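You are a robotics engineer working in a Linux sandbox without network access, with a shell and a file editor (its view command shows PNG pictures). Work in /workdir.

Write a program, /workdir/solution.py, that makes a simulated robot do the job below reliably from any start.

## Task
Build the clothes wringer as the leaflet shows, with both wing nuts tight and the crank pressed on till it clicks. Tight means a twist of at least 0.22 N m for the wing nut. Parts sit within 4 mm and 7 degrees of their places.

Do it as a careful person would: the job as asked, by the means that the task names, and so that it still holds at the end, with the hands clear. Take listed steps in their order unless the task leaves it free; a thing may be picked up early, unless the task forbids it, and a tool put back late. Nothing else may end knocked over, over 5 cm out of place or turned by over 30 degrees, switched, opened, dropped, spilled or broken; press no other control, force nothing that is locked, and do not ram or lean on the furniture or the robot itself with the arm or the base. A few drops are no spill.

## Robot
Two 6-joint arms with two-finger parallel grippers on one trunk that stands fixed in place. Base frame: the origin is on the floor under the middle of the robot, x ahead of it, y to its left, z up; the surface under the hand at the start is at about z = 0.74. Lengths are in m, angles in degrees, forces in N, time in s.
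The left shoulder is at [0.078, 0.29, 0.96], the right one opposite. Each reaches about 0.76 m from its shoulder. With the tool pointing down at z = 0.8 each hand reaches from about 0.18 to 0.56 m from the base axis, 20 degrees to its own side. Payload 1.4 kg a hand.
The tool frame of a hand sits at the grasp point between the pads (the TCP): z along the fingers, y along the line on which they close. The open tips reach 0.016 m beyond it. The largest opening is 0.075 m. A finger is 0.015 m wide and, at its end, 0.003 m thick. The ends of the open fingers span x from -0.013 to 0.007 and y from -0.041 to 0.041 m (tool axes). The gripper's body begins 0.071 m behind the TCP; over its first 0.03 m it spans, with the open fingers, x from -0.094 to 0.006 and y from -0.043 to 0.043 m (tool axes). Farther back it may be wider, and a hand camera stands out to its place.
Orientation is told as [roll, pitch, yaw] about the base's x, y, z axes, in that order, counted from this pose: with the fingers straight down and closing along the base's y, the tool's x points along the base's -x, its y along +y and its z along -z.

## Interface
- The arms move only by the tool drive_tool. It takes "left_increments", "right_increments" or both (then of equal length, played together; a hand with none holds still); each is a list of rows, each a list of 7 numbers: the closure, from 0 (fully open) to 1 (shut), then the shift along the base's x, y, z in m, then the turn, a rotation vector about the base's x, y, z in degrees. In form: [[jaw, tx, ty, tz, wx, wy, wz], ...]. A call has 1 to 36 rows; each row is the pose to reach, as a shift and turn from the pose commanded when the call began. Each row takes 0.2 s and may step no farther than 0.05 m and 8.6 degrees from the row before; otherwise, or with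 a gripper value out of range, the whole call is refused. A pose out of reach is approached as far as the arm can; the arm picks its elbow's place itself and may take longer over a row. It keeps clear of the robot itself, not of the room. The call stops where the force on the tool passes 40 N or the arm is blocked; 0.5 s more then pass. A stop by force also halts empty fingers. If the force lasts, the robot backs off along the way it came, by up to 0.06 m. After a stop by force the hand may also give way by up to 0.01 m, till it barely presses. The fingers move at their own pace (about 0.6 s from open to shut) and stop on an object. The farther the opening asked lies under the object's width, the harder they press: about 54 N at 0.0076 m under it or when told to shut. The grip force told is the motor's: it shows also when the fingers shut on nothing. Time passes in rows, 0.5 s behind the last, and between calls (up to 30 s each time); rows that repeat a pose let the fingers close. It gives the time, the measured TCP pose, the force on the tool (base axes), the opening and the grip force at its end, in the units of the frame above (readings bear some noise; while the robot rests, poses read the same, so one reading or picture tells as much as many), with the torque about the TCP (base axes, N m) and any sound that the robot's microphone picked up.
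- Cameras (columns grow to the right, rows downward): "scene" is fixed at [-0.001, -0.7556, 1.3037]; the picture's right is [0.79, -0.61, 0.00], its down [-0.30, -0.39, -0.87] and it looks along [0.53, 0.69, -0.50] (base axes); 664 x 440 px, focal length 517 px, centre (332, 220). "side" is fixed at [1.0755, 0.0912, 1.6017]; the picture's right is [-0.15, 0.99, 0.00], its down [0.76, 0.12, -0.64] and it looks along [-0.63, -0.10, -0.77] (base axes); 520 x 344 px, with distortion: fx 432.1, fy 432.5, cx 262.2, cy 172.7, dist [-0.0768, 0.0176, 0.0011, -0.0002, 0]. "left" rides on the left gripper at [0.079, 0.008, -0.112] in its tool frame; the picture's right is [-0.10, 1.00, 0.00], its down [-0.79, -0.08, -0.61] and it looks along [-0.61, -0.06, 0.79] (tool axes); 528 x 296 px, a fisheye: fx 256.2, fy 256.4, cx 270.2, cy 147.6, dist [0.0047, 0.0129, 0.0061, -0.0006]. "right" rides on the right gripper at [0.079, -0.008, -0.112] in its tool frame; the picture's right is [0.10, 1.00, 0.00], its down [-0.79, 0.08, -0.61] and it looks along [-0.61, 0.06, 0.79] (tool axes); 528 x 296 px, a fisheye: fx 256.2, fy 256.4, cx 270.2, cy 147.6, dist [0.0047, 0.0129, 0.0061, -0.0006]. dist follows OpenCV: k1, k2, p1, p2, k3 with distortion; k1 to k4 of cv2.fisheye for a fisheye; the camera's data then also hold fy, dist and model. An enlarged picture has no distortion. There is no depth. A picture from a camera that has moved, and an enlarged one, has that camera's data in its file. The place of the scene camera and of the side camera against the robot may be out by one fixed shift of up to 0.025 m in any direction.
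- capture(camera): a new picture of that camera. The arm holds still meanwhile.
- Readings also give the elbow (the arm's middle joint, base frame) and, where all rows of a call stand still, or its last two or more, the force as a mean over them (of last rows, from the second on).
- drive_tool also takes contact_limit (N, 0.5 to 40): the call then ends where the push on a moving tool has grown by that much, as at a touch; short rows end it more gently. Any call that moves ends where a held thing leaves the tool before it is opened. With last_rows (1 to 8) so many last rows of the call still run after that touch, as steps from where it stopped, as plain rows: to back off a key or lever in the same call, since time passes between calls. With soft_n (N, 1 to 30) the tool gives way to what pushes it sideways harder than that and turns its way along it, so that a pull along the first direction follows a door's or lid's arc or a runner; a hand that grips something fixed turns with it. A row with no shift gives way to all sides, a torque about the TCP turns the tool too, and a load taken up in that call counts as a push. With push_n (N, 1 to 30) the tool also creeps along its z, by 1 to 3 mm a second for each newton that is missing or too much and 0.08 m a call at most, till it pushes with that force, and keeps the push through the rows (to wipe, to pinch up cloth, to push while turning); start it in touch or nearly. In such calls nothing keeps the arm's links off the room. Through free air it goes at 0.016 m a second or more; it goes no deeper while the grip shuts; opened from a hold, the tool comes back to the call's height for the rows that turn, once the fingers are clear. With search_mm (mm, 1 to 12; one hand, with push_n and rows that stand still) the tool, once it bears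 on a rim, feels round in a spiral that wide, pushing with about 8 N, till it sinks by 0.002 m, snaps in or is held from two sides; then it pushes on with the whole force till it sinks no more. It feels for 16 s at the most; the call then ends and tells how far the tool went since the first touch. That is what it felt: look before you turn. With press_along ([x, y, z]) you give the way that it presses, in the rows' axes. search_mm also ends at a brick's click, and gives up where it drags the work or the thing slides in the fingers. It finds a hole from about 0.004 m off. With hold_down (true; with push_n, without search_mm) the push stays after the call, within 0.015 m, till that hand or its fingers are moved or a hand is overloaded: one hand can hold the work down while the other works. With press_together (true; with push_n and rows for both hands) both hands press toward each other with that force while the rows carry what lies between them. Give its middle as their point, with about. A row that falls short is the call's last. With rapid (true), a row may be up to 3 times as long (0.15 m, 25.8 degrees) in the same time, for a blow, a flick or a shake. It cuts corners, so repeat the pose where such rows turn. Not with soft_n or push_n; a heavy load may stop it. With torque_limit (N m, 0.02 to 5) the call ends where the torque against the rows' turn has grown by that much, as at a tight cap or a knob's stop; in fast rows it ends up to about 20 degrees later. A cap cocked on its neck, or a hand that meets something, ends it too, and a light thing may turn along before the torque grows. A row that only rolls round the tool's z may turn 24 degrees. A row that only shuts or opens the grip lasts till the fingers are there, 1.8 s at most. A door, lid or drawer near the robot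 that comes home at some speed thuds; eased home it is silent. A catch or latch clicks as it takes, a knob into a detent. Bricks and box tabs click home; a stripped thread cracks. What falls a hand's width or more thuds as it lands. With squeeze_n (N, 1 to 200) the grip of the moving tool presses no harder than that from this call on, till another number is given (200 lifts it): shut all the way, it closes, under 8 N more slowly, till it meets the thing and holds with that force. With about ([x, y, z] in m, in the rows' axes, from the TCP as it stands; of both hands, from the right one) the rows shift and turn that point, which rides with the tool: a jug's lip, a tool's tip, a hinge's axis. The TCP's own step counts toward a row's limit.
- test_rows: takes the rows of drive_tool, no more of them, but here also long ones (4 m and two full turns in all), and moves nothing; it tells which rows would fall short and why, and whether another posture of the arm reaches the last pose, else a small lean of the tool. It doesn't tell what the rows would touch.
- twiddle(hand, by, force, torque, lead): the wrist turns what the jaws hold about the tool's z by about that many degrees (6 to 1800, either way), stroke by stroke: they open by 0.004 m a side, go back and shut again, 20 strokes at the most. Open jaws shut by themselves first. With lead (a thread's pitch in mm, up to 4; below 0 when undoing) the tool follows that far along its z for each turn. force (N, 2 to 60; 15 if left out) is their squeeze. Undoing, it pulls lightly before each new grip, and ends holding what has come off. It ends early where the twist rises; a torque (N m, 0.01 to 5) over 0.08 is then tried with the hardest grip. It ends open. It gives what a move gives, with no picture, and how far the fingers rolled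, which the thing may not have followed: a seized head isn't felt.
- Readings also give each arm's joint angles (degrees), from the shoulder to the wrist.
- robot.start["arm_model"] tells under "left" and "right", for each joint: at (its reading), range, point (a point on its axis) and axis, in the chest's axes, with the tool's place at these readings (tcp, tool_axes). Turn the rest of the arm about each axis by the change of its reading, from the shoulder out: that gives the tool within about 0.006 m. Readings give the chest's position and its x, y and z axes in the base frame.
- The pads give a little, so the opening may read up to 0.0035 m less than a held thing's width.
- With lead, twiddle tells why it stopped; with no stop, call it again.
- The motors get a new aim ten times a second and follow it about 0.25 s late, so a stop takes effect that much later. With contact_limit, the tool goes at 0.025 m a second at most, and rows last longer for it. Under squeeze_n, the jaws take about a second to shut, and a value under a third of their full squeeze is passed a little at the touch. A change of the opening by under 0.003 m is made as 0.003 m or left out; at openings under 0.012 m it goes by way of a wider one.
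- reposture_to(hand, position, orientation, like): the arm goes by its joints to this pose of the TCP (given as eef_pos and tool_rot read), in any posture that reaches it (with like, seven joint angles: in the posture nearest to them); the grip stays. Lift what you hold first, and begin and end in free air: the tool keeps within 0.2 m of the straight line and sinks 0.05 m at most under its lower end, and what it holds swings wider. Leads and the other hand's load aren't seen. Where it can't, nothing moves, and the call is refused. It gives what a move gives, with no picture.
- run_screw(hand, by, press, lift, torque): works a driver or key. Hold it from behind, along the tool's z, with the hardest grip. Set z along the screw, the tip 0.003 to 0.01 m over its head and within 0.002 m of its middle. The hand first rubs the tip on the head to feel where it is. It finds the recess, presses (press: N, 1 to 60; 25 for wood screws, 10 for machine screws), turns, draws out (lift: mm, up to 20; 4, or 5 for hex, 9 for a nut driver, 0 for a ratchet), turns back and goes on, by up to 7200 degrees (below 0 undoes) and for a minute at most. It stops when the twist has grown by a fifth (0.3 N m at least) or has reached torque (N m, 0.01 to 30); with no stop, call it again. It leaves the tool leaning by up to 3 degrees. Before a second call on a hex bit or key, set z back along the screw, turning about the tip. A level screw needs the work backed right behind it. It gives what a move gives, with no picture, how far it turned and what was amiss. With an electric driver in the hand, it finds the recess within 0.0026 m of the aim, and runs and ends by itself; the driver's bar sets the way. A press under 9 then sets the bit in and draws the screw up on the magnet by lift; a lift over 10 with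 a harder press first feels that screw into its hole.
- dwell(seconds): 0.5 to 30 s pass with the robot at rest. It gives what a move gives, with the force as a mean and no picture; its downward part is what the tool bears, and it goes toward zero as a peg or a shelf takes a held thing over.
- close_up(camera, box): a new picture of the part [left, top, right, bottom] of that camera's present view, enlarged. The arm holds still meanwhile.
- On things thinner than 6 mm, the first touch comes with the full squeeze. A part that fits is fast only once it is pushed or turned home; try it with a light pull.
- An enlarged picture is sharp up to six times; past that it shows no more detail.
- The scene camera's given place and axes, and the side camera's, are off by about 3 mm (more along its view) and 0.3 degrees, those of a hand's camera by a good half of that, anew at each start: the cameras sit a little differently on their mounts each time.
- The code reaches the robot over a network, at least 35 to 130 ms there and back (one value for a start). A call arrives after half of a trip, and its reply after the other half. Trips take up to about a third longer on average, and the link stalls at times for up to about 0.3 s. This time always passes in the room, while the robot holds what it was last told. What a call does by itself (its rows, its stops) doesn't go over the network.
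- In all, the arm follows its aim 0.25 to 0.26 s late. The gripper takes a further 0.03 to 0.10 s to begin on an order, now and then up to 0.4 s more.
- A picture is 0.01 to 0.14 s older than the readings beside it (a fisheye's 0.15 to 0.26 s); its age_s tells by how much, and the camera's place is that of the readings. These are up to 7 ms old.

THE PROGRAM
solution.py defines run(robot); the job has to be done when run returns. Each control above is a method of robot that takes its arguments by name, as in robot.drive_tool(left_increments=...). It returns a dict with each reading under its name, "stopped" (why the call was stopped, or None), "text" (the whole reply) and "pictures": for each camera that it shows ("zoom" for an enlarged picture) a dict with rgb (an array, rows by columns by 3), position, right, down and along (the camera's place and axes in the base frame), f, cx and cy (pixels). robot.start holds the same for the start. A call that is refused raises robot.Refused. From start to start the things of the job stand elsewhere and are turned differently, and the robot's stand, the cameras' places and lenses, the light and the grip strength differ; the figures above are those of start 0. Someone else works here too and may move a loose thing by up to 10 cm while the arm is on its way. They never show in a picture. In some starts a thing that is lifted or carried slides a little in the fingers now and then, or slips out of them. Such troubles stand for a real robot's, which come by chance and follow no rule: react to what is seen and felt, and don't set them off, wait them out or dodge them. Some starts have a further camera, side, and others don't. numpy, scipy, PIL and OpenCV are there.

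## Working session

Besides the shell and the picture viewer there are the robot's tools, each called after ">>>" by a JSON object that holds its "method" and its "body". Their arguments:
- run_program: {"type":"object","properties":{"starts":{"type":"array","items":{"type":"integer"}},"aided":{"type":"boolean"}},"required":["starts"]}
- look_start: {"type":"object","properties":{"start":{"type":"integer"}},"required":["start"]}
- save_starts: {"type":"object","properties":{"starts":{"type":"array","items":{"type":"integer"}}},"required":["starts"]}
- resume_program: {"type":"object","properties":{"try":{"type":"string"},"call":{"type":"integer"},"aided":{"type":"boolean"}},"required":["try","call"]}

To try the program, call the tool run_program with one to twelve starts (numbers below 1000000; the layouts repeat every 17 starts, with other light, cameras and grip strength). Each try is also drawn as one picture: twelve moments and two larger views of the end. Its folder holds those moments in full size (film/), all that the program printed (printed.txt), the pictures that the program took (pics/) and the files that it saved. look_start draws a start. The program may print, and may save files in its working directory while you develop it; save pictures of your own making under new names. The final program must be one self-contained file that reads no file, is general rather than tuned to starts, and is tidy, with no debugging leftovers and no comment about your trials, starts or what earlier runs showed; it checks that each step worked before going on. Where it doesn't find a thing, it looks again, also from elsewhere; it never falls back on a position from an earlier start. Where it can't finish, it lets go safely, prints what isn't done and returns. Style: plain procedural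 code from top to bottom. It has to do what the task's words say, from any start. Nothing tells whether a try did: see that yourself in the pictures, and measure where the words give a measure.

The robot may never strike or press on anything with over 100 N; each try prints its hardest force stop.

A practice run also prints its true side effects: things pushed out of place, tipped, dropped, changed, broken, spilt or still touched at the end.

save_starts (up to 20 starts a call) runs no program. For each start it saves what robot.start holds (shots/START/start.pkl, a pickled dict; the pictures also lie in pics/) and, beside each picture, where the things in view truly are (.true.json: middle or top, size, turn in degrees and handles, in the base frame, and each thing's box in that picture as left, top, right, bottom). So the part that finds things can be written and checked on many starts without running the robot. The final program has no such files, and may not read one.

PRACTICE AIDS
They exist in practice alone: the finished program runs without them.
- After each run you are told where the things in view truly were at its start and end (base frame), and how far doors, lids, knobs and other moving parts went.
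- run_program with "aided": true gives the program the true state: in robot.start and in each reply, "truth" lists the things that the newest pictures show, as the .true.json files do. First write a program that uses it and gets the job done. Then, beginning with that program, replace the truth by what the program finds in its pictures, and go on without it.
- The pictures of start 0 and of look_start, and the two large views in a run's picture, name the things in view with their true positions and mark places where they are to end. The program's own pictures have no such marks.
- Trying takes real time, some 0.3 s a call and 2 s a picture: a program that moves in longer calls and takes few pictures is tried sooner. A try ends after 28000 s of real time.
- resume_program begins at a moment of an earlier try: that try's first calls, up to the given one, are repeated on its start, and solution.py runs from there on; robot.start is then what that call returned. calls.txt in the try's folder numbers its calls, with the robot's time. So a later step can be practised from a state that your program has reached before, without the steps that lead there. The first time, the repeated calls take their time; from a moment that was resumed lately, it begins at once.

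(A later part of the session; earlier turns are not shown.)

```bash
cd /workdir; cat src/50_motion.py src/60_sight.py
```

```text
# ---------------------------------------------------------------- moving

def follow_play(arm, commands):
    """Keeps track of the side of its play on which each joint will lie after these commands."""
    motor = arm.joints
    for joints in joints_for(arm, np.array(commands)) - arm.sag:
        step = motor.clip(joints - LAG - 0.1, joints + LAG + 0.1) - motor
        motor, arm.play = motor + step, (arm.play + step / PLAY).clip(-1, 1)


def yielding(arm, joints, points, force):
    """By how many degrees the soft joints give way, in each of many postures, when a point of the hand pushes with a force."""
    links = link_poses(arm, joints)
    links[6] = links[6] @ pose(-TCP_ASIDE * X)
    torques = [(link[:, :3, :3] @ axis * np.cross(points - link[:, :3, 3], force)).sum(1) for link, axis in zip(links[1:], AXES)]
    return np.transpose(torques) / STIFFNESS


def braced(arm, commands):
    """The commands, changed by as much as the joints give way under the load that the hand bears or is to exert."""
    tools = np.array(commands)
    joints = joints_for(arm, tools)
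    loads = [(apply(thing.pose, thing.model.centre), thing.borne * Z) for thing in held_by(arm)] + arm.thrusts
    return list(tool_at(arm, joints + sum(yielding(arm, joints, apply(tools, point[None])[:, 0], force) for point, force in loads)))


def drive(arm, commands, pace=0.04, **options):
    """Leads the arm through commanded poses, at most pace (m) a row. Returns why it was stopped, if it was."""
    follow_play(arm, commands)
    path, corners = [], braced(arm, commands)
    for start, end in zip([arm.sent] + corners, corners):
        length, angle = gap(start, end)
        count = int(max(length / pace, angle / min(7.5, 400 * pace))) + 1
        path += [blend(start, end, step / count) for step in range(1, count + 1)]
    while path:
        count = next((n for n, place in enumerate(path) if n == 36 or gap(place, arm.sent)[1] > 95), len(path))
        closure = float(np.clip(1 - arm.opening / OPENING, 0, 1))
        rows = [[closure, *np.concatenate(difference(place, arm.sent)).tolist()] for place in path[:count]]
        reply = cell.robot.drive_tool(**{arm.name + '_increments': rows}, **options)
        take_readings(reply)
        if reply['stopped']:
            for either in cell.arms:
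                either.command, either.sent, either.thrusts = either.reading, either.reading, []
            return reply['stopped']
        if 'out of reach' in reply['text']:
            arm.command = tool_at(arm, arm.joints + arm.sag)
            arm.sent = braced(arm, [arm.command])[0]
            return 'a pose was out of reach'
        arm.sent, path = path[count - 1], path[count:]
    arm.command = commands[-1]
    return None


def drive_freely(arm, commands, pace=0.04):
    stopped = drive(arm, commands, pace)
    if stopped:
        raise RuntimeError(f'the {arm.name} arm was stopped: {stopped}')


def set_jaws(arm, opening, **options):
    arm.opening = min(opening, OPENING)
    drive(arm, [arm.command], **options)


def joint_line(start, end, step=5):
    return np.linspace(start, end, int(np.abs(end - start).max() / step) + 2)[1:]


def leading(arm, postures):
    """Commands that lead each joint by its sag and by the lag that its friction gives, and the joints' last ways."""
    ways = np.zeros(6)
    last, commands = arm.joints, []
    lead = joints_for(arm, arm.command) - arm.joints
    for joints in postures:
        moving = np.abs(joints - last) > 0.15
        ways, last = np.where(moving, np.sign(joints - last), ways), np.where(moving, joints, last)
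        commands.append(tool_at(arm, joints + np.where(ways == 0, lead, arm.sag + ways * LAG)))
    return commands, ways


def learn_sag(arm, missed):
    arm.sag = (arm.sag + 0.6 * missed.clip(-1, 1)).clip(-2.5, 2.5)


def follow(arm, postures, pace=0.04):
    """Moves through joint postures in free air."""
    commands, ways = leading(arm, postures)
    drive_freely(arm, commands + commands[-1:], pace)
    if gap(arm.reading, tool_at(arm, postures[-1]))[0] > 0.02:
        relax(arm)
        raise RuntimeError(f'the {arm.name} arm fell short of its goal')
    learn_sag(arm, np.abs(ways) * (postures[-1] - arm.joints))


def glide(arm, *targets, pace=0.02):
    """Moves the tool along straight lines through true poses."""
    start, postures = arm.reading, []
    for target in targets:
        end = reading_for(arm, target)
        length, angle = gap(start, end)
        count = int(max(length / pace, angle / 6)) + 1
        postures += [joints_for(arm, blend(start, end, step / count)) for step in range(1, count + 1)]
        start = end
    follow(arm, postures, 1.5 * pace)


def work(arm, targets, pace=0.04, **options):
    """Moves the tool through true poses while it is in touch with something. Returns why it was stopped, if it was."""
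    return drive(arm, leading(arm, [joints_for(arm, reading_for(arm, target)) for target in targets])[0], pace, **options)


def relax(arm):
    """Takes the push off the tool where it stands."""
    arm.thrusts = []
    drive(arm, [tool_at(arm, arm.joints + arm.sag)] * 2, 0.01)


def settle(arm, target, way=-Z, run_up=0.014):
    """Brings the tool to a true pose with a slow run-up along the way.

    The joints stick, slip and have play. They only come to rest alike if they always arrive from the same side.
    """
    wanted = reading_for(arm, target)
    run = joints_for(arm, wanted) - joints_for(arm, shifted(wanted, -run_up * way))
    ways = np.where(np.abs(run) > 0.1, np.sign(run), (1, 1, 1, 1, -1, -1))
    play, arm.play = arm.play, ways
    joints = joints_for(arm, reading_for(arm, target))
    arm.play = play
    run = ways * np.maximum(np.abs(run), 2 * PLAY + 0.25)
    aim = joints + arm.sag + ways * LAG
    start = aim - run - 2 * ways * LAG
    drive_freely(arm, [tool_at(arm, posture) for posture in (start, start, *(aim - share * run for share in (0.7, 0.45, 0.25, 0.1, 0, 0)))])
    learn_sag(arm, joints - arm.joints)


def surroundings(arm, but=()):
    """The bodies that the arm must keep clear of."""
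    things = [thing for thing in cell.things if thing.holder is not arm and not any(thing is other for other in but)]
    return bodies_of(things) + cell.fixtures + arm_bodies(other_arm(arm))


def height_of(movers, places):
    """The height of the movers' lowest corner at each place."""
    corners = np.vstack([apply(offset, model.corners) for model, offset in movers])
    return (places[:, 2, :3] @ corners.T).min(1) + places[:, 2, 3]


def room_along(arm, postures, width=None):
    """The clearance of the arm, with what it holds, at each of the postures."""
    links = link_poses(arm, np.array(postures))
    tools = true_pose(arm, links[6])
    movers = gripper(arm.width if width is None else width) + [(thing.model, thing.pose) for thing in held_by(arm)]
    obstacles = surroundings(arm)
    cap = 0.025
    return np.minimum.reduce([clearance(movers, tools, obstacles, cap), height_of(movers, tools) - cell.table - 8 * MM,
                              clearance([(WRIST, np.eye(4))], links[4], obstacles, cap),
                              clearance([(FOREARM, np.eye(4))], links[3], arm_bodies(other_arm(arm)), cap)])


def ways_off(arm, reading):
    """Runs of postures that lead from a pose into more open space: straight ones, and upward after a step aside."""
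    back = -reading[:3, 2]
    homeward = unit((arm.foot - reading[:3, 3]) * (1, 1, 0))
    shifts = (0.04 * Z, 0.05 * back, 0.1 * Z, 0.07 * (Z + homeward), 0.11 * back, 0.18 * Z, 0.05 * Z - 0.12 * X,
              0.1 * Z - 0.18 * X, 0.15 * Z + 0.1 * homeward, 0.25 * Z + 0.1 * homeward, 0.12 * Z + 0.2 * homeward)
    paths = [np.outer((0.25, 0.5, 0.75, 1), shift) for shift in shifts]
    paths += [step + np.outer((0, 0.05, 0.1, 0.15), Z) for step in (0.03 * X, -0.03 * X, 0.04 * back)]
    runs = [joints_for(arm, shifted(reading, path)) for path in paths]
    return [[]] + [list(run) for run in runs if leeway(run).min() > -3]


def route(arm, goal, worst=150):
    """The joint postures of a short and roomy way to a true pose, or None if all ways are worse than allowed."""
    start, end = arm.joints, joints_for(arm, reading_for(arm, goal))
    if leeway(end) < -4:
        return None
    ends = tool_at(arm, np.array([start, end]))
    tight = room_along(arm, [start, end])
    marks = np.array([(0, 0, 0), (0.05, 0, -0.06), (-0.05, 0.04, -0.06)])

    def lines(corners):
        return np.vstack([joint_line(a, b, 2.0) for a, b in zip(corners, corners[1:])])

    def length(corners):
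        return np.abs(np.diff(corners, axis=0)[:, :4]).max(1).sum()

    def narrowness(corners, every=1):
        """A cost for passing near things, other than by leaving or entering the two ends."""
        if len(corners) == 1:
            return 0.0
        postures = lines(corners)[::-every]
        away = np.linalg.norm(apply(tool_at(arm, postures), marks)[:, None] - apply(ends, marks), axis=3).max(2)
        room = room_along(arm, postures)
        least = room[room < (np.minimum(tight, 0.012) - 2.5 * MM + np.maximum(0.12 * away, 0.3 * away - 0.006)).min(1)].min(initial=0.02)
        return 1 / max(least + 2 * MM, 1e-9) - 1 / 0.022

    outs = [(run, narrowness(run)) for run in ([start] + run for run in ways_off(arm, ends[0]))]
    ins = [(run, narrowness(run)) for run in (run[::-1] + [end] for run in ways_off(arm, ends[1]))]
    plans = []
    for out, leaving in outs:
        for into, entering in ins:
            middle = (out[-1] + into[0]) / 2
            raised = np.r_[middle[0], -15, 80, 85, middle[4:]]
            for via in ([], [(middle + raised) / 2], [raised]):
                plans.append((length(out + via + into) + leaving + entering + 10 * len(via), out, via, into))
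    best, limit = None, length([start, end]) + worst
    for cost, out, via, into in sorted(plans, key=lambda plan: plan[0]):
        crossing = [out[-1], *via, into[0]]
        if cost < limit and cost + narrowness(crossing, 6) < limit and cost + narrowness(crossing) < limit:
            best, limit = out + via + into, cost + narrowness(crossing)
    return None if best is None else lines(best)


def travel(arm, goal, postures=None):
    """Moves along a route, the slower the less room it has."""
    postures = route(arm, goal, 1500) if postures is None else postures
    if postures is None:
        raise RuntimeError(f'no clear way for the {arm.name} arm')
    postures = np.vstack([arm.joints, postures])
    points = tool_at(arm, postures)
    steps = np.array([max(length / 0.035, angle / 6.5) for length, angle in map(gap, points, points[1:])])
    room = minimum_filter1d(room_along(arm, postures), 4)[1:]
    times = np.r_[0, np.cumsum(steps / np.interp(room, (0.003, 0.012, 0.024), (0.16, 0.33, 1)))]
    moments = np.linspace(0, times[-1], int(times[-1]) + 2)[1:]
    follow(arm, np.column_stack([np.interp(moments, times, column) for column in postures.T]), 0.048)


def rest_pose(arm):
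    return tool_pose((0.27, 0.42 * arm.side, 1.05), 20, 25 * arm.side)


def park(arm):
    """Brings the arm to its rest, and before it the other one if that is in the way."""
    if gap(true_pose(arm), rest_pose(arm))[0] > 0.04:
        postures = route(arm, rest_pose(arm), 300)
        if postures is None and gap(true_pose(other_arm(arm)), rest_pose(other_arm(arm)))[0] > 0.04:
            travel(other_arm(arm), rest_pose(other_arm(arm)))
        travel(arm, rest_pose(arm), postures)


# ---------------------------------------------------------------- looking with the hands' cameras

GOOD_FIT = 0.42


def in_lens(arm, point):
    """Where the hand's fisheye shows a point, and whether that is within its picture."""
    local = apply(inverse(true_pose(arm) @ arm.mount), point)
    pixel = (arm.lens['cx'], arm.lens['cy']) + arm.lens['f'] * np.arctan2(np.hypot(*local[:2]), local[2]) * unit(local[:2])
    return pixel, ((pixel > 0) & (pixel < arm.lens['rgb'].shape[1::-1])).all()


def snap(arm, point, radius):
    """An enlarged picture of what lies within the radius of a point."""
    distance = np.linalg.norm(point - apply(true_pose(arm), arm.mount[:3, 3]))
    half = np.clip(arm.lens['f'] * np.arctan2(radius, distance), 25, 145)
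    middle = in_lens(arm, point)[0].clip(half, np.array(arm.lens['rgb'].shape[1::-1]) - half)
    box = [int(edge) for edge in (*(middle - half), *(middle + half))]
    view = make_view(cell.robot.close_up(camera=arm.name, box=box)['pictures']['zoom'])
    view.arm, view.reading, view.width, view.other_arm = arm, arm.reading, arm.width, arm_bodies(other_arm(arm))
    age_errors()
    update_view(view)
    return view


def update_view(view):
    tool = true_pose(view.arm, view.reading)
    view.pose = tool @ view.arm.mount
    view.screens = [(model, tool @ offset) for model, offset in gripper(view.width)[:3]] + view.other_arm


def find_fingers(arm):
    """Corrects the camera's place on the hand from where it shows the fingers."""
    view = snap(arm, apply(true_pose(arm), -0.015 * Z), 0.06)
    view.pose, view.screens = arm.mount, [(HAND, np.eye(4))]
    fit = refine([view], gripper(arm.width)[:2], arm.mount[:3, 3], spread_of(2 * MM, 0.15), (14, 8, 4, 3))
    if fit.score > 0.3:
        arm.mount = inverse(fit.motion) @ arm.mount


def effects_on(thing, pivot):
    """How the filter's errors shift a thing's point and turn the thing."""
    effects = np.zeros((6, len(cell.errors)))
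    if cell.frame in (thing, thing.holder):
        effects[:, FRAME_ERRORS] = carried(cell.frame.pose, pivot)
    elif thing.holder is not None:
        effects[:, thing.holder.errors] = error_effects(thing.holder, thing.holder.joints, pivot)
    if thing is cell.subject:
        effects[:, SUBJECT_ERRORS] = carried(place_of(thing) @ pose(thing.model.centre), pivot)
    return effects


def doubt_against_frame(thing, pivot):
    effects = effects_on(thing, pivot) - effects_on(cell.frame, pivot)
    return effects @ cell.doubt @ effects.T


def take_up(thing, shift, degrees):
    """Makes the thing the subject, its pose in doubt by so much along and about the base's axes."""
    cell.subject = thing
    set_doubt(SUBJECT_ERRORS, spread_of(shift, degrees, place_of(thing)[:3, :3].T))


def upset(thing):
    """What the filter's doubt grows by if the frame has slid on the table, or the subject has been shifted."""
    extra = np.zeros_like(cell.doubt)
    if thing is cell.frame:
        extra[FRAME_ERRORS, FRAME_ERRORS] = spread_of((8 * MM, 8 * MM, 0.1 * MM), (0.02, 0.02, 2))
    else:
        extra[SUBJECT_ERRORS, SUBJECT_ERRORS] = spread_of(6 * MM, min(10, 0.3 / thing.model.size))
    return extra


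def fit_in(view, thing, doubt):
    """Fits a thing to the view near its expected pose. The evidence weighs the edges met against the surprise."""
    place = place_of(thing)
    screens = bodies_of(other for other in cell.things if other is not thing)
    shown = visible_edges(view, thing.model, place, screens)
    pivot = apply(place, thing.model.points[shown].mean(0) if len(shown) else thing.model.centre)
    effects = effects_on(thing, pivot)
    effects[:, view.arm.errors] -= error_effects(view.arm, joints_for(view.arm, view.reading), pivot)
    expected = effects @ doubt @ effects.T
    fit = register(view, (thing.model, place), pivot, 2 * expected + spread_of(0.7 * MM, 0.3), screens)
    shift, spin = difference(fit.motion @ pose(pivot), pose(pivot))
    depth = np.linalg.norm(pivot - view.pose[:3, 3])
    flaws = spread_of(depth * np.array([0.001, 0.001, 0.003]), 0.1 + 0.01 / thing.model.size, view.pose[:3, :3])
    fit.twist, fit.effects, fit.doubt = np.r_[shift, np.radians(spin)], effects, doubt
    fit.weight = np.linalg.solve(np.eye(6) + fit.information @ (flaws + expected), fit.information)
    fit.evidence = fit.count * (fit.score - GOOD_FIT + 0.05 * (thing.kind == 'spring')) - fit.twist @ fit.weight @ fit.twist / 3
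    return fit


def learn(view, fit):
    """Updates the filter, and the poses that it looks after, with a fit."""
    linked = fit.doubt @ fit.effects.T
    cell.errors += linked @ fit.weight @ fit.twist
    cell.doubt = fit.doubt - linked @ fit.weight @ linked.T
    cell.doubt = (cell.doubt + cell.doubt.T) / 2
    for body, errors, centre in ((cell.frame, FRAME_ERRORS, 0), (cell.subject, SUBJECT_ERRORS, 1)):
        if body is not None:
            pivot, twist = pose(centre * body.model.centre), cell.errors[errors]
            body.pose = body.pose @ pivot @ pose(twist[:3], rot(np.degrees(twist[3:]))) @ inverse(pivot)
        cell.errors[errors] = 0
    update_view(view)


def observe(view, thing, least=3):
    """Measures the frame or the subject in the view. Tells whether there was enough evidence of it."""
    fit = fit_in(view, thing, cell.doubt)
    if fit.count > 25 and (fit.score < 0.62 or fit.twist @ fit.weight @ fit.twist > 20):
        bolder = fit_in(view, thing, cell.doubt + upset(thing))
        bolder.evidence -= 6 + 0.06 * bolder.count
        fit = max(fit, bolder, key=lambda fit: fit.evidence)
    if fit.evidence > least:
        learn(view, fit)
    return fit.evidence > least


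def directions(leans, bearings):
    """Unit vectors that lean from the vertical by so many degrees, toward each of the bearings."""
    return [rot(Z, bearing) @ rot(Y, lean) @ Z for lean in leans for bearing in bearings]


def facing(side):
    """A rotation whose z axis points against the side."""
    return Rotation.align_vectors([-side], [Z])[0].as_matrix()


def look_from(arm, point, distance, sides, costs=None, avoid=()):
    """Moves the camera to see a point from one of the sides, the cheaper or else the earlier the better.

    Tells whether it could.
    """
    tools, merits = [], []
    for side, cost in zip(sides, np.linspace(0, 15, len(sides)) if costs is None else costs):
        for raised in (15, 5):
            tools += list(pose(point + distance * side, rot(side, np.arange(0, 360, 20)) @ facing(side) @ rot(X, -raised)))
            merits += [raised / 3 - cost] * 18
    tools = np.array(tools) @ inverse(arm.mount)
    joints = postures_for(arm, tools)
    merits += leeway(joints).clip(None, 12) - np.abs(joints - arm.joints).max(1) / 20 - np.abs(joints[:, 5]) / 15
    movers = gripper(arm.width) + [(thing.model, thing.pose) for thing in held_by(arm)]
    usable = np.flatnonzero((leeway(joints) > 2) & (height_of(movers, tools) > cell.table + 0.03))
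    usable = usable[clearance(movers, tools[usable], surroundings(arm) + list(avoid), 0.025) > 0.02]
    for index in usable[np.argsort(-merits[usable])][:30]:
        apart = clearance(arm_bodies(arm, tools[index]), np.eye(4)[None], avoid, 0.025)[0]
        postures = route(arm, tools[index]) if min(apart, room_along(arm, joints[[index]])[0]) > 0.018 else None
        if postures is not None:
            travel(arm, tools[index], postures)
            return True
    return False


def blur_from(eye, point, thing, screens):
    """The 6 x 6 spread that a close picture of a point, taken from the eye, would leave in a thing's pose."""
    view = SimpleNamespace(pose=pose(eye, facing(unit(eye - point))), f=264 / 0.06 * np.linalg.norm(eye - point), cx=264, cy=264,
                           rgb=np.empty((528, 528, 0)), screens=screens)
    place, information = place_of(thing), inverse(spread_of(0.02, 10))
    index = visible_edges(view, thing.model, place, bodies_of(other for other in cell.things if other is not thing), most=150)
    if len(index):
        points = apply(place, thing.model.points[index])
        slopes = edge_slopes(view, points, edge_pixels(view, points, thing.model.tangents[index] @ place[:3, :3].T)[1], point)
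        information += slopes.T @ slopes / 20
    return inverse(information)
```

```bash
cd /workdir; cat src/65_search.py src/70_survey.py
```

```text
# ---------------------------------------------------------------- finding things on the table

UPRIGHT = np.eye(3)
BOARD = 8 * MM
PLANKS = ('bridge', 'feed board')
LARGE_PARTS = ('drip pan', 'grey roller', 'cream roller', 'crank', *PLANKS)
SMALL_PARTS = ('bottom bearing', 'tall bearing', 'pinned bearing', 'spring', 'wing nut')
TINTS = {'drip pan': (0, -150, -250, 35), 'grey roller': (-100, -150, -200, 20), 'cream roller': (100, -150, -200, 25),
         'crank': (0, 250, 0, -75), 'bridge': (0, 250, -250, -5), 'feed board': (0, -250, 250, 5)}


def turned(rotations, first, last, step):
    return [rot(Z, yaw) @ rotation for rotation in rotations for yaw in np.arange(first, last, step)]


def ways_to_lie(kind, toppled=False):
    """The rotations in which a kind of part may be found."""
    if kind == 'spring':
        return turned([UPRIGHT], 0, 360, 90) + turned([rot(X, lean) @ rot(Z, spin) for lean in (90, 58) for spin in (0, 120, 240)], 0, 360, 15)
    if kind == 'wing nut':
        return turned([UPRIGHT] + toppled * [rot(X, 180)], 0, 180, 12) + turned([rot(X, 90), rot(X, 112)], 0, 360, 12)
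    if kind == 'crank':
        return turned([rot(Y, -90)] + toppled * [rot(Y, 90)], 0, 360, 10)
    if 'bearing' in kind:
        standing = turned([UPRIGHT], 0, 180, 12)
        leaning = [rot(Y, lean) @ rotation for lean in (20, -20) for rotation in standing]
        return standing + leaning + toppled * turned([rot(X, 180), rot(X, 90), rot(Y, 90)], 0, 360, 12)
    if kind == 'parts board':
        return turned([UPRIGHT], -3 - 9 * toppled, 4 + 9 * toppled, 3)
    return turned([UPRIGHT], 0, 360, 4) if toppled else turned([UPRIGHT, rot(Z, 180)][:1 + (kind == 'grey roller')], 82, 99, 4)


def resting(kind, rotation, point, level):
    """The pose of a part that is turned so and rests at that level, its middle over the point."""
    model = FRAME if kind == 'frame' else MODELS[kind]
    middle = rotation @ model.centre
    return pose((point[0] - middle[0], point[1] - middle[1], level - (model.corners @ rotation[2]).min()), rotation)


def masked_responses(view, shrink, known):
    """The edge maps of the view, blank at known bodies; of large ones, on which parts may lie, only at their edges."""
    maps = responses(view, shrink).copy()
    mask = np.zeros(maps.shape[1:], np.uint8)
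    for model, place in list(known) + view.screens:
        if model.size > 0.1:
            pixels = project(view, apply(place, model.points[visible_edges(view, model, place, most=3000)]))
            mask[tuple((pixels[:, ::-1] / shrink).astype(int).T)] = 1
        for corners in model.pieces if model.size <= 0.1 else ():
            points = apply(place, corners)
            if apply(inverse(view.pose), points)[:, 2].min() > 0.02:
                cv2.fillConvexPoly(mask, cv2.convexHull(((project(view, points) + 0.5) / shrink).astype(np.int32)), 1)
    mask = cv2.dilate(mask, np.ones((2 * round(4 / shrink) + 1,) * 2))
    mask[[0, -1]] = mask[:, [0, -1]] = 1
    maps[:, mask > 0] = 0.1
    return maps


def scan(view, maps, shrink, model, place, offsets):
    """The best of the offsets from a pose for the model's edges, as (score, pose)."""
    index = visible_edges(view, model, place, most=120, anywhere=True)
    index = index[np.searchsorted(np.cumsum(model.lengths[index]), np.linspace(0.005, 0.995, 90) * model.lengths[index].sum())]
    points = apply(place, model.points[index])
    normals = edge_pixels(view, points, model.tangents[index] @ place[:3, :3].T)[1]
    ways = np.round(np.arctan2(normals[:, 1], normals[:, 0]) * 8 / np.pi).astype(int) % 8
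    points = apply(inverse(view.pose), points).astype(np.float32)
    for some, kept in ((slice(2, None, 5), len(offsets) // 12 + 1), (slice(None), 1)):
        x, y, z = points[some].T[:, None] + (offsets @ view.pose[:3, :3]).astype(np.float32).T[:, :, None]
        scale = np.float32(view.f / shrink) / np.maximum(z, 0.02)
        rows = (y * scale + (view.cy / shrink + 0.5)).astype(np.int32).clip(0, maps.shape[1] - 1)
        columns = (x * scale + (view.cx / shrink + 0.5)).astype(np.int32).clip(0, maps.shape[2] - 1)
        scores = maps[ways[some], rows, columns].mean(1)
        offsets, best = offsets[np.argsort(-scores)[:kept]], scores.max()
    return best, shifted(place, offsets[0])


def candidates(view, kind, rotations, level, low, high, known=(), count=6):
    """The likeliest poses of a kind of thing whose middle lies between two corners of the table's plane."""
    model = FRAME if kind == 'frame' else MODELS[kind]
    step, tile = (4 * MM, 0.12) if model.size > 0.1 else (1.6 * MM, 0.05)
    depth = np.linalg.norm(np.r_[(np.array(low) + high) / 2, level] - view.pose[:3, 3])
    shrink = int(np.clip(round(0.7 * step * view.f / depth), 1, 6))
    maps = masked_responses(view, shrink, known)
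    steps = np.arange(-tile / 2, tile / 2, step)
    offsets = block(steps, steps, (0,))
    found = []
    for centre in block(*(np.arange(a + tile / 2, b + tile / 2, tile) for a, b in zip(low, high)), (level,)):
        if in_picture(view, project(view, centre), -0.4 * tile * view.f / depth):
            found += [scan(view, maps, shrink, model, resting(kind, rotation, centre, level), offsets) for rotation in rotations]
    chosen = []
    for score, place in sorted(found, key=lambda entry: -entry[0]):
        alike = sum(np.linalg.norm(apply(place, model.centre) - apply(other, model.centre)) < 0.012 for other in chosen)
        if alike < 2 and len(chosen) < count:
            chosen.append(place)
    return chosen


def on_level(view, pixel, level):
    """The point at that height which a pixel shows."""
    ray = view.pose[:3, :3] @ ((pixel[0] - view.cx) / view.f, (pixel[1] - view.cy) / view.f, 1)
    return view.pose[:3, 3] + ray * (level - view.pose[2, 3]) / min(ray[2], -0.05)


def busy_spots(view, known, level):
    """The points at a level around which edges gather that no known body explains, the busiest first."""
    scale = view.f / np.linalg.norm(on_level(view, np.array(view.rgb.shape[1::-1]) / 2, level) - view.pose[:3, 3]) / 2
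    maps = np.array([cv2.GaussianBlur(layer, (0, 0), 7 * MM * scale) for layer in masked_responses(view, 2, known)])
    busy = np.sort(maps, axis=0)[2:6].mean(0)
    rows, columns = np.nonzero((busy > 0.125) & (busy >= cv2.dilate(busy, np.ones((int(0.02 * scale) | 1,) * 2))))
    return [on_level(view, (2 * columns[k], 2 * rows[k]), level) for k in np.argsort(-busy[rows, columns])[:12]]


def holes_seen(view, model, place):
    """Evidence from whether a plank's holes look dark; its straight edges alone could be those of any board."""
    evidence = 0.0
    for hole in model.holes:
        points = apply(place, np.vstack([hole, hole + block((-5, 5), (-5, 5), (0,)) * MM]))
        pixels = project(view, points)
        if in_picture(view, pixels).all() and not screened(view.screens, view.pose[:3, 3], points).any():
            inside, *around = (view.tones[round(row), round(column)].mean() for column, row in pixels)
            evidence += 100 * (np.clip(min(around) - inside, 0, 0.5) - 0.25)
    return evidence


def tint_seen(view, kind, place, known):
    """Evidence from a large part's colour: how much lighter, redder and yellower than a plain grey it is."""
    line = block((0,), (-25, -35, -45), (-54.5,)) if kind == 'crank' else block((0,), range(-80, 81, 20), (5,))
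    points = apply(place, line * MM)
    pixels = project(view, points)
    pixels = pixels[in_picture(view, pixels) & ~screened(known + view.screens, view.pose[:3, 3], points)]
    if kind not in TINTS or not len(pixels):
        return 0.0
    red, green, blue = np.median([view.tones[round(row), round(column)] for column, row in pixels], axis=0)
    return np.clip(np.dot(TINTS[kind], (green - 5.3, red - green, green - blue, 1)), -50, 50)


def weigh(views, kind, place, known, in_line=True):
    """Fits a supposed part to the views, one after the other, and sums up the evidence for it.

    In line means that the pose already matches the first view.
    """
    model = MODELS[kind]
    spread = spread_of(5 * MM, (6, 6, 8)) if model.size < 0.1 else spread_of((8 * MM, 8 * MM, 2 * MM), (0.5, 0.5, 2))
    find = SimpleNamespace(kind=kind, evidence=0.0, score=0.0, sightings=0)
    for view in views:
        slack, pivot = spread + spread_of(1.5 * MM, 0.5), apply(place, model.centre)
        if in_line and view is views[0]:
            fit = refine([view], [(model, place)], pivot, slack, (8, 6, 4, 3), known)
        else:
            fit = register(view, (model, place), pivot, slack + spread_of(model.size / 60, 0), known, tries=2)
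        if fit.count > 12:
            find.evidence += (fit.count * (fit.score - 0.4) + holes_seen(view, model, fit.motion @ place)
                              + tint_seen(view, kind, fit.motion @ place, known))
            if fit.score > GOOD_FIT:
                place, spread = fit.motion @ place, inverse(inverse(slack) + fit.information)
                find.score, find.sightings = max(find.score, fit.score), find.sightings + 1
        if not find.sightings:
            break
    find.place, find.middle = place, apply(place, model.centre)
    return find


def lacking(kind):
    return 1 + (kind in SMALL_PARTS or kind == 'feed board') - sum(thing.kind == kind for thing in cell.things)


def overlap(first, second):
    """Whether one of two bodies has matter deep within the other's bounds."""
    for (model, place), (other, other_place) in ((first, second), (second, first)):
        cores = apply(inverse(other_place) @ place, 0.7 * model.outline + 0.3 * model.centre)
        if (distances(other, cores, 0.0) < -1.5 * MM).mean() > 0.02 or np.linalg.norm(cores.mean(0) - other.centre) < 0.012:
            return True
    return False


def accept(finds):
    """Takes the best find at each place for true, as far as such parts are lacking."""
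    taken = parts_known()
    for find in sorted(finds, key=lambda find: -find.evidence):
        body = MODELS[find.kind], find.place
        if find.evidence > 6 and find.score > 0.5 and not any(overlap(body, other) for other in taken):
            taken.append(body)
            if lacking(find.kind):
                cell.things.append(make_thing(find.kind, find.place))


def parts_known(but=None):
    return bodies_of(thing for thing in cell.things if thing.kind != 'parts board' and thing is not but)


def find_large_parts(areas, kinds, reach, toppled=False):
    """Looks within reach of the middles of some areas, a list of (middle, views).

    The planks come last: when other parts are known, their straight edges mislead less.
    """
    for some in ([kind for kind in kinds if kind not in PLANKS], [kind for kind in kinds if kind in PLANKS]):
        known, finds = parts_known(), []
        for kind in filter(lacking, some):
            level = cell.table + BOARD * (0 if kind == 'parts board' else 1 + (kind in PLANKS))
            for middle, views in areas:
                finds += [weigh([view] + [other for other in views if other is not view], kind, place, known)
                          for view in views for place in candidates(view, kind, ways_to_lie(kind, toppled), level,
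                                                                    middle[:2] - reach, middle[:2] + reach, known)]
        accept(finds)


def find_small_parts(views, kinds, toppled=False):
    known, finds = parts_known(), []
    steps = np.arange(-15, 16, 1.5) * MM
    for view in views:
        maps = masked_responses(view, 3, known)
        for spot in busy_spots(view, known, cell.table + 0.02) if any(map(lacking, kinds)) else ():
            if any(find.score > 0.62 and find.sightings > 1 and np.linalg.norm(find.middle - spot) < 0.02 for find in finds):
                continue
            for kind in filter(lacking, kinds):
                scans = [scan(view, maps, 3, MODELS[kind], resting(kind, rotation, spot, cell.table + 0.006), block(steps, steps, (0,)))
                         for rotation in ways_to_lie(kind, toppled)]
                finds += [weigh([view] + [other for other in views if other is not view], kind, place, known)
                          for score, place in sorted(scans, key=lambda entry: -entry[0])[:3] if score > 0.3]
    accept(finds)


def frame_in(view, yaws):
    """The best pose and score of the frame in a view of the whole table."""
    places = candidates(view, 'frame', turned([UPRIGHT], *yaws), cell.table, (0.25, -0.36), (0.85, 0.36))
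    fits = [refine([view], [(FRAME, place)], apply(place, FRAME.centre), spread_of(0.015, (0.3, 0.3, 4)), (6, 4, 3))
            for place in places]
    return max(((fit.motion @ place, fit.score) for fit, place in zip(fits, places)), key=lambda entry: entry[1])


def in_frame(*point):
    return apply(cell.frame.pose, point)


def sight_frame(arm, bearing, leans=(50, 60, 40)):
    """Measures the frame, and with it the arm, from a good way off."""
    middle = in_frame(0, 0.04 * arm.side, 0.09)
    bearings = 180 - arm.side * (bearing + np.array([0, -15, 15, -30]))
    return look_from(arm, middle, 0.36, directions(leans, bearings)) and observe(snap(arm, middle, 0.17), cell.frame, 25)


def find_frame():
    """Finds the frame roughly with a fixed camera, then exactly with both hands' cameras."""
    cell.frame = make_thing('frame', np.eye(4))
    cameras = [name for name in ('scene', 'side') if name in cell.robot.start['pictures']]
    for camera, yaws in [('scene', (-18, 19, 6))] + [(name, (-90, 90, 6)) for name in cameras]:
        height, width = cell.robot.start['pictures'][camera]['rgb'].shape[:2]
        view = make_view(cell.robot.close_up(camera=camera, box=[0, 0, width, height])['pictures']['zoom'])
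        place, score = frame_in(view, yaws)
        if score > 0.5:
            put_frame(place, 0.025)
            cell.things = [cell.frame]
        for arm in cell.arms:
            park(arm)
        if score > 0.5 and all([calibrate(arm) for arm in cell.arms]):
            cell.table = cell.frame.pose[2, 3]
            cell.fixtures.append((LEAFLET, cell.frame.pose))
            return
    raise RuntimeError('the frame was not found')


def regain_frame():
    """Measures the frame from afar, and finds it anew if it has been moved."""
    for arm in sorted(cell.arms, key=lambda arm: len(held_by(arm))):
        for bearing in (30, 0):
            if look_from(arm, in_frame(0, 0, 0.09), 0.42, directions((45, 55, 35), 180 - arm.side * (bearing + np.array([0, -15, 15])))):
                view = snap(arm, in_frame(0, 0, 0.09), 0.24)
                if observe(view, cell.frame, 14):
                    return
                place, score = frame_in(view, (yaw_of(cell.frame.pose) - 24, yaw_of(cell.frame.pose) + 25, 6))
                believed = cell.frame.pose
                put_frame(place, 6 * MM)
                if observe(view, cell.frame, 14):
                    return
                cell.frame.pose = believed
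        park(arm)
    raise RuntimeError('the frame was not found again')


def put_frame(place, doubt):
    cell.frame.pose = pose((*place[:2, 3], cell.table), rot(Z, yaw_of(place)))
    set_doubt(FRAME_ERRORS, spread_of((doubt, doubt, doubt / 8), (0.05, 0.05, 1)))


def yaw_of(place):
    return np.degrees(np.arctan2(place[1, 0], place[0, 0]))


def calibrate(arm):
    set_jaws(arm, OPENING)
    find_fingers(arm)
    seen = sum(sight_frame(arm, bearing) for bearing in (50, 5))
    park(arm)
    return seen > 0


def views_of(arm, point, distance, radius, leans, bearing):
    """A list with one view of a point from above, or an empty one if the camera can't get there."""
    if not look_from(arm, point, distance, directions(leans, 180 - arm.side * (bearing + np.array([0, -20, 20, -45, 45, 80])))):
        return []
    view = snap(arm, point, radius)
    observe(view, cell.frame, 8)
    return [view]


def survey():
    """Finds the loose parts, which are laid out beside the frame and before it."""
    beside, before = [], []
    for arm in cell.arms:
        beside.append(views_of(arm, in_frame(-0.08, 0.31 * arm.side, 0.02), 0.47, 0.25, (35, 45, 25), 10)
                      + views_of(arm, in_frame(-0.17, 0.29 * arm.side, 0.02), 0.34, 0.17, (20, 30, 10), -10))
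        before += views_of(arm, in_frame(-0.17, 0.12 * arm.side, 0.02), 0.3, 0.115, (20, 30, 10), 30)
        before += views_of(arm, in_frame(-0.17, 0, 0.02), 0.3, 0.115, (30, 20, 40), 50)
        park(arm)
    for view in sum(beside, before):
        update_view(view)
    find_large_parts([(in_frame(-0.165, 0, 0), before)], ['parts board'], 0.06)
    find_large_parts([(in_frame(-0.07, 0.32 * arm.side, 0), views) for arm, views in zip(cell.arms, beside)], LARGE_PARTS, 0.17)
    find_small_parts(before, SMALL_PARTS)
    cell.last_seen = in_frame(-0.17, 0, 0)
    search(cell.last_seen)


def forget_gone(views):
    """Forgets the loose parts that the views should show but don't."""
    for thing in held_by(None):
        if thing.kind in SMALL_PARTS + LARGE_PARTS:
            others = bodies_of(other for other in cell.things if other is not thing)
            middle = apply(thing.pose, thing.model.centre)
            showing = [view for view in views if in_picture(view, project(view, middle), 60)
                       and not screened(others + view.screens, view.pose[:3, 3], middle[None])[0]]
            if len(showing) > 1 and not any(weigh([view], thing.kind, thing.pose, others, False).sightings for view in showing):
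                forget(thing)


def forget(thing):
    cell.things = [other for other in cell.things if other is not thing]
    cell.subject = None


def search(near):
    """Looks for the parts that are lacking, from a point outward, over all the table in reach."""
    spots = block(np.arange(0.27, 0.7, 0.14), np.arange(-0.56, 0.6, 0.16), (cell.table + 0.02,))
    spots = spots[np.argsort(np.linalg.norm(spots - near, axis=1))]
    for spot in [np.r_[near[:2], cell.table + 0.02], *spots]:
        small, large = (list(filter(lacking, kinds)) for kinds in (SMALL_PARTS, LARGE_PARTS))
        if not small + large:
            break
        arm = min(cell.arms, key=lambda arm: np.linalg.norm(arm.foot - spot) + len(held_by(arm)))
        park(other_arm(arm))
        distance, radius = (0.3, 0.125) if small else (0.42, 0.23)
        views = views_of(arm, spot, distance, radius, (20, 30, 10, 45), -10) + views_of(arm, spot, distance, radius, (35, 45, 25), 50)
        forget_gone(views)
        for toppled in (False, True):
            find_small_parts(views, SMALL_PARTS, toppled)
        find_large_parts([(spot, views)], LARGE_PARTS, 0.17, True)
```

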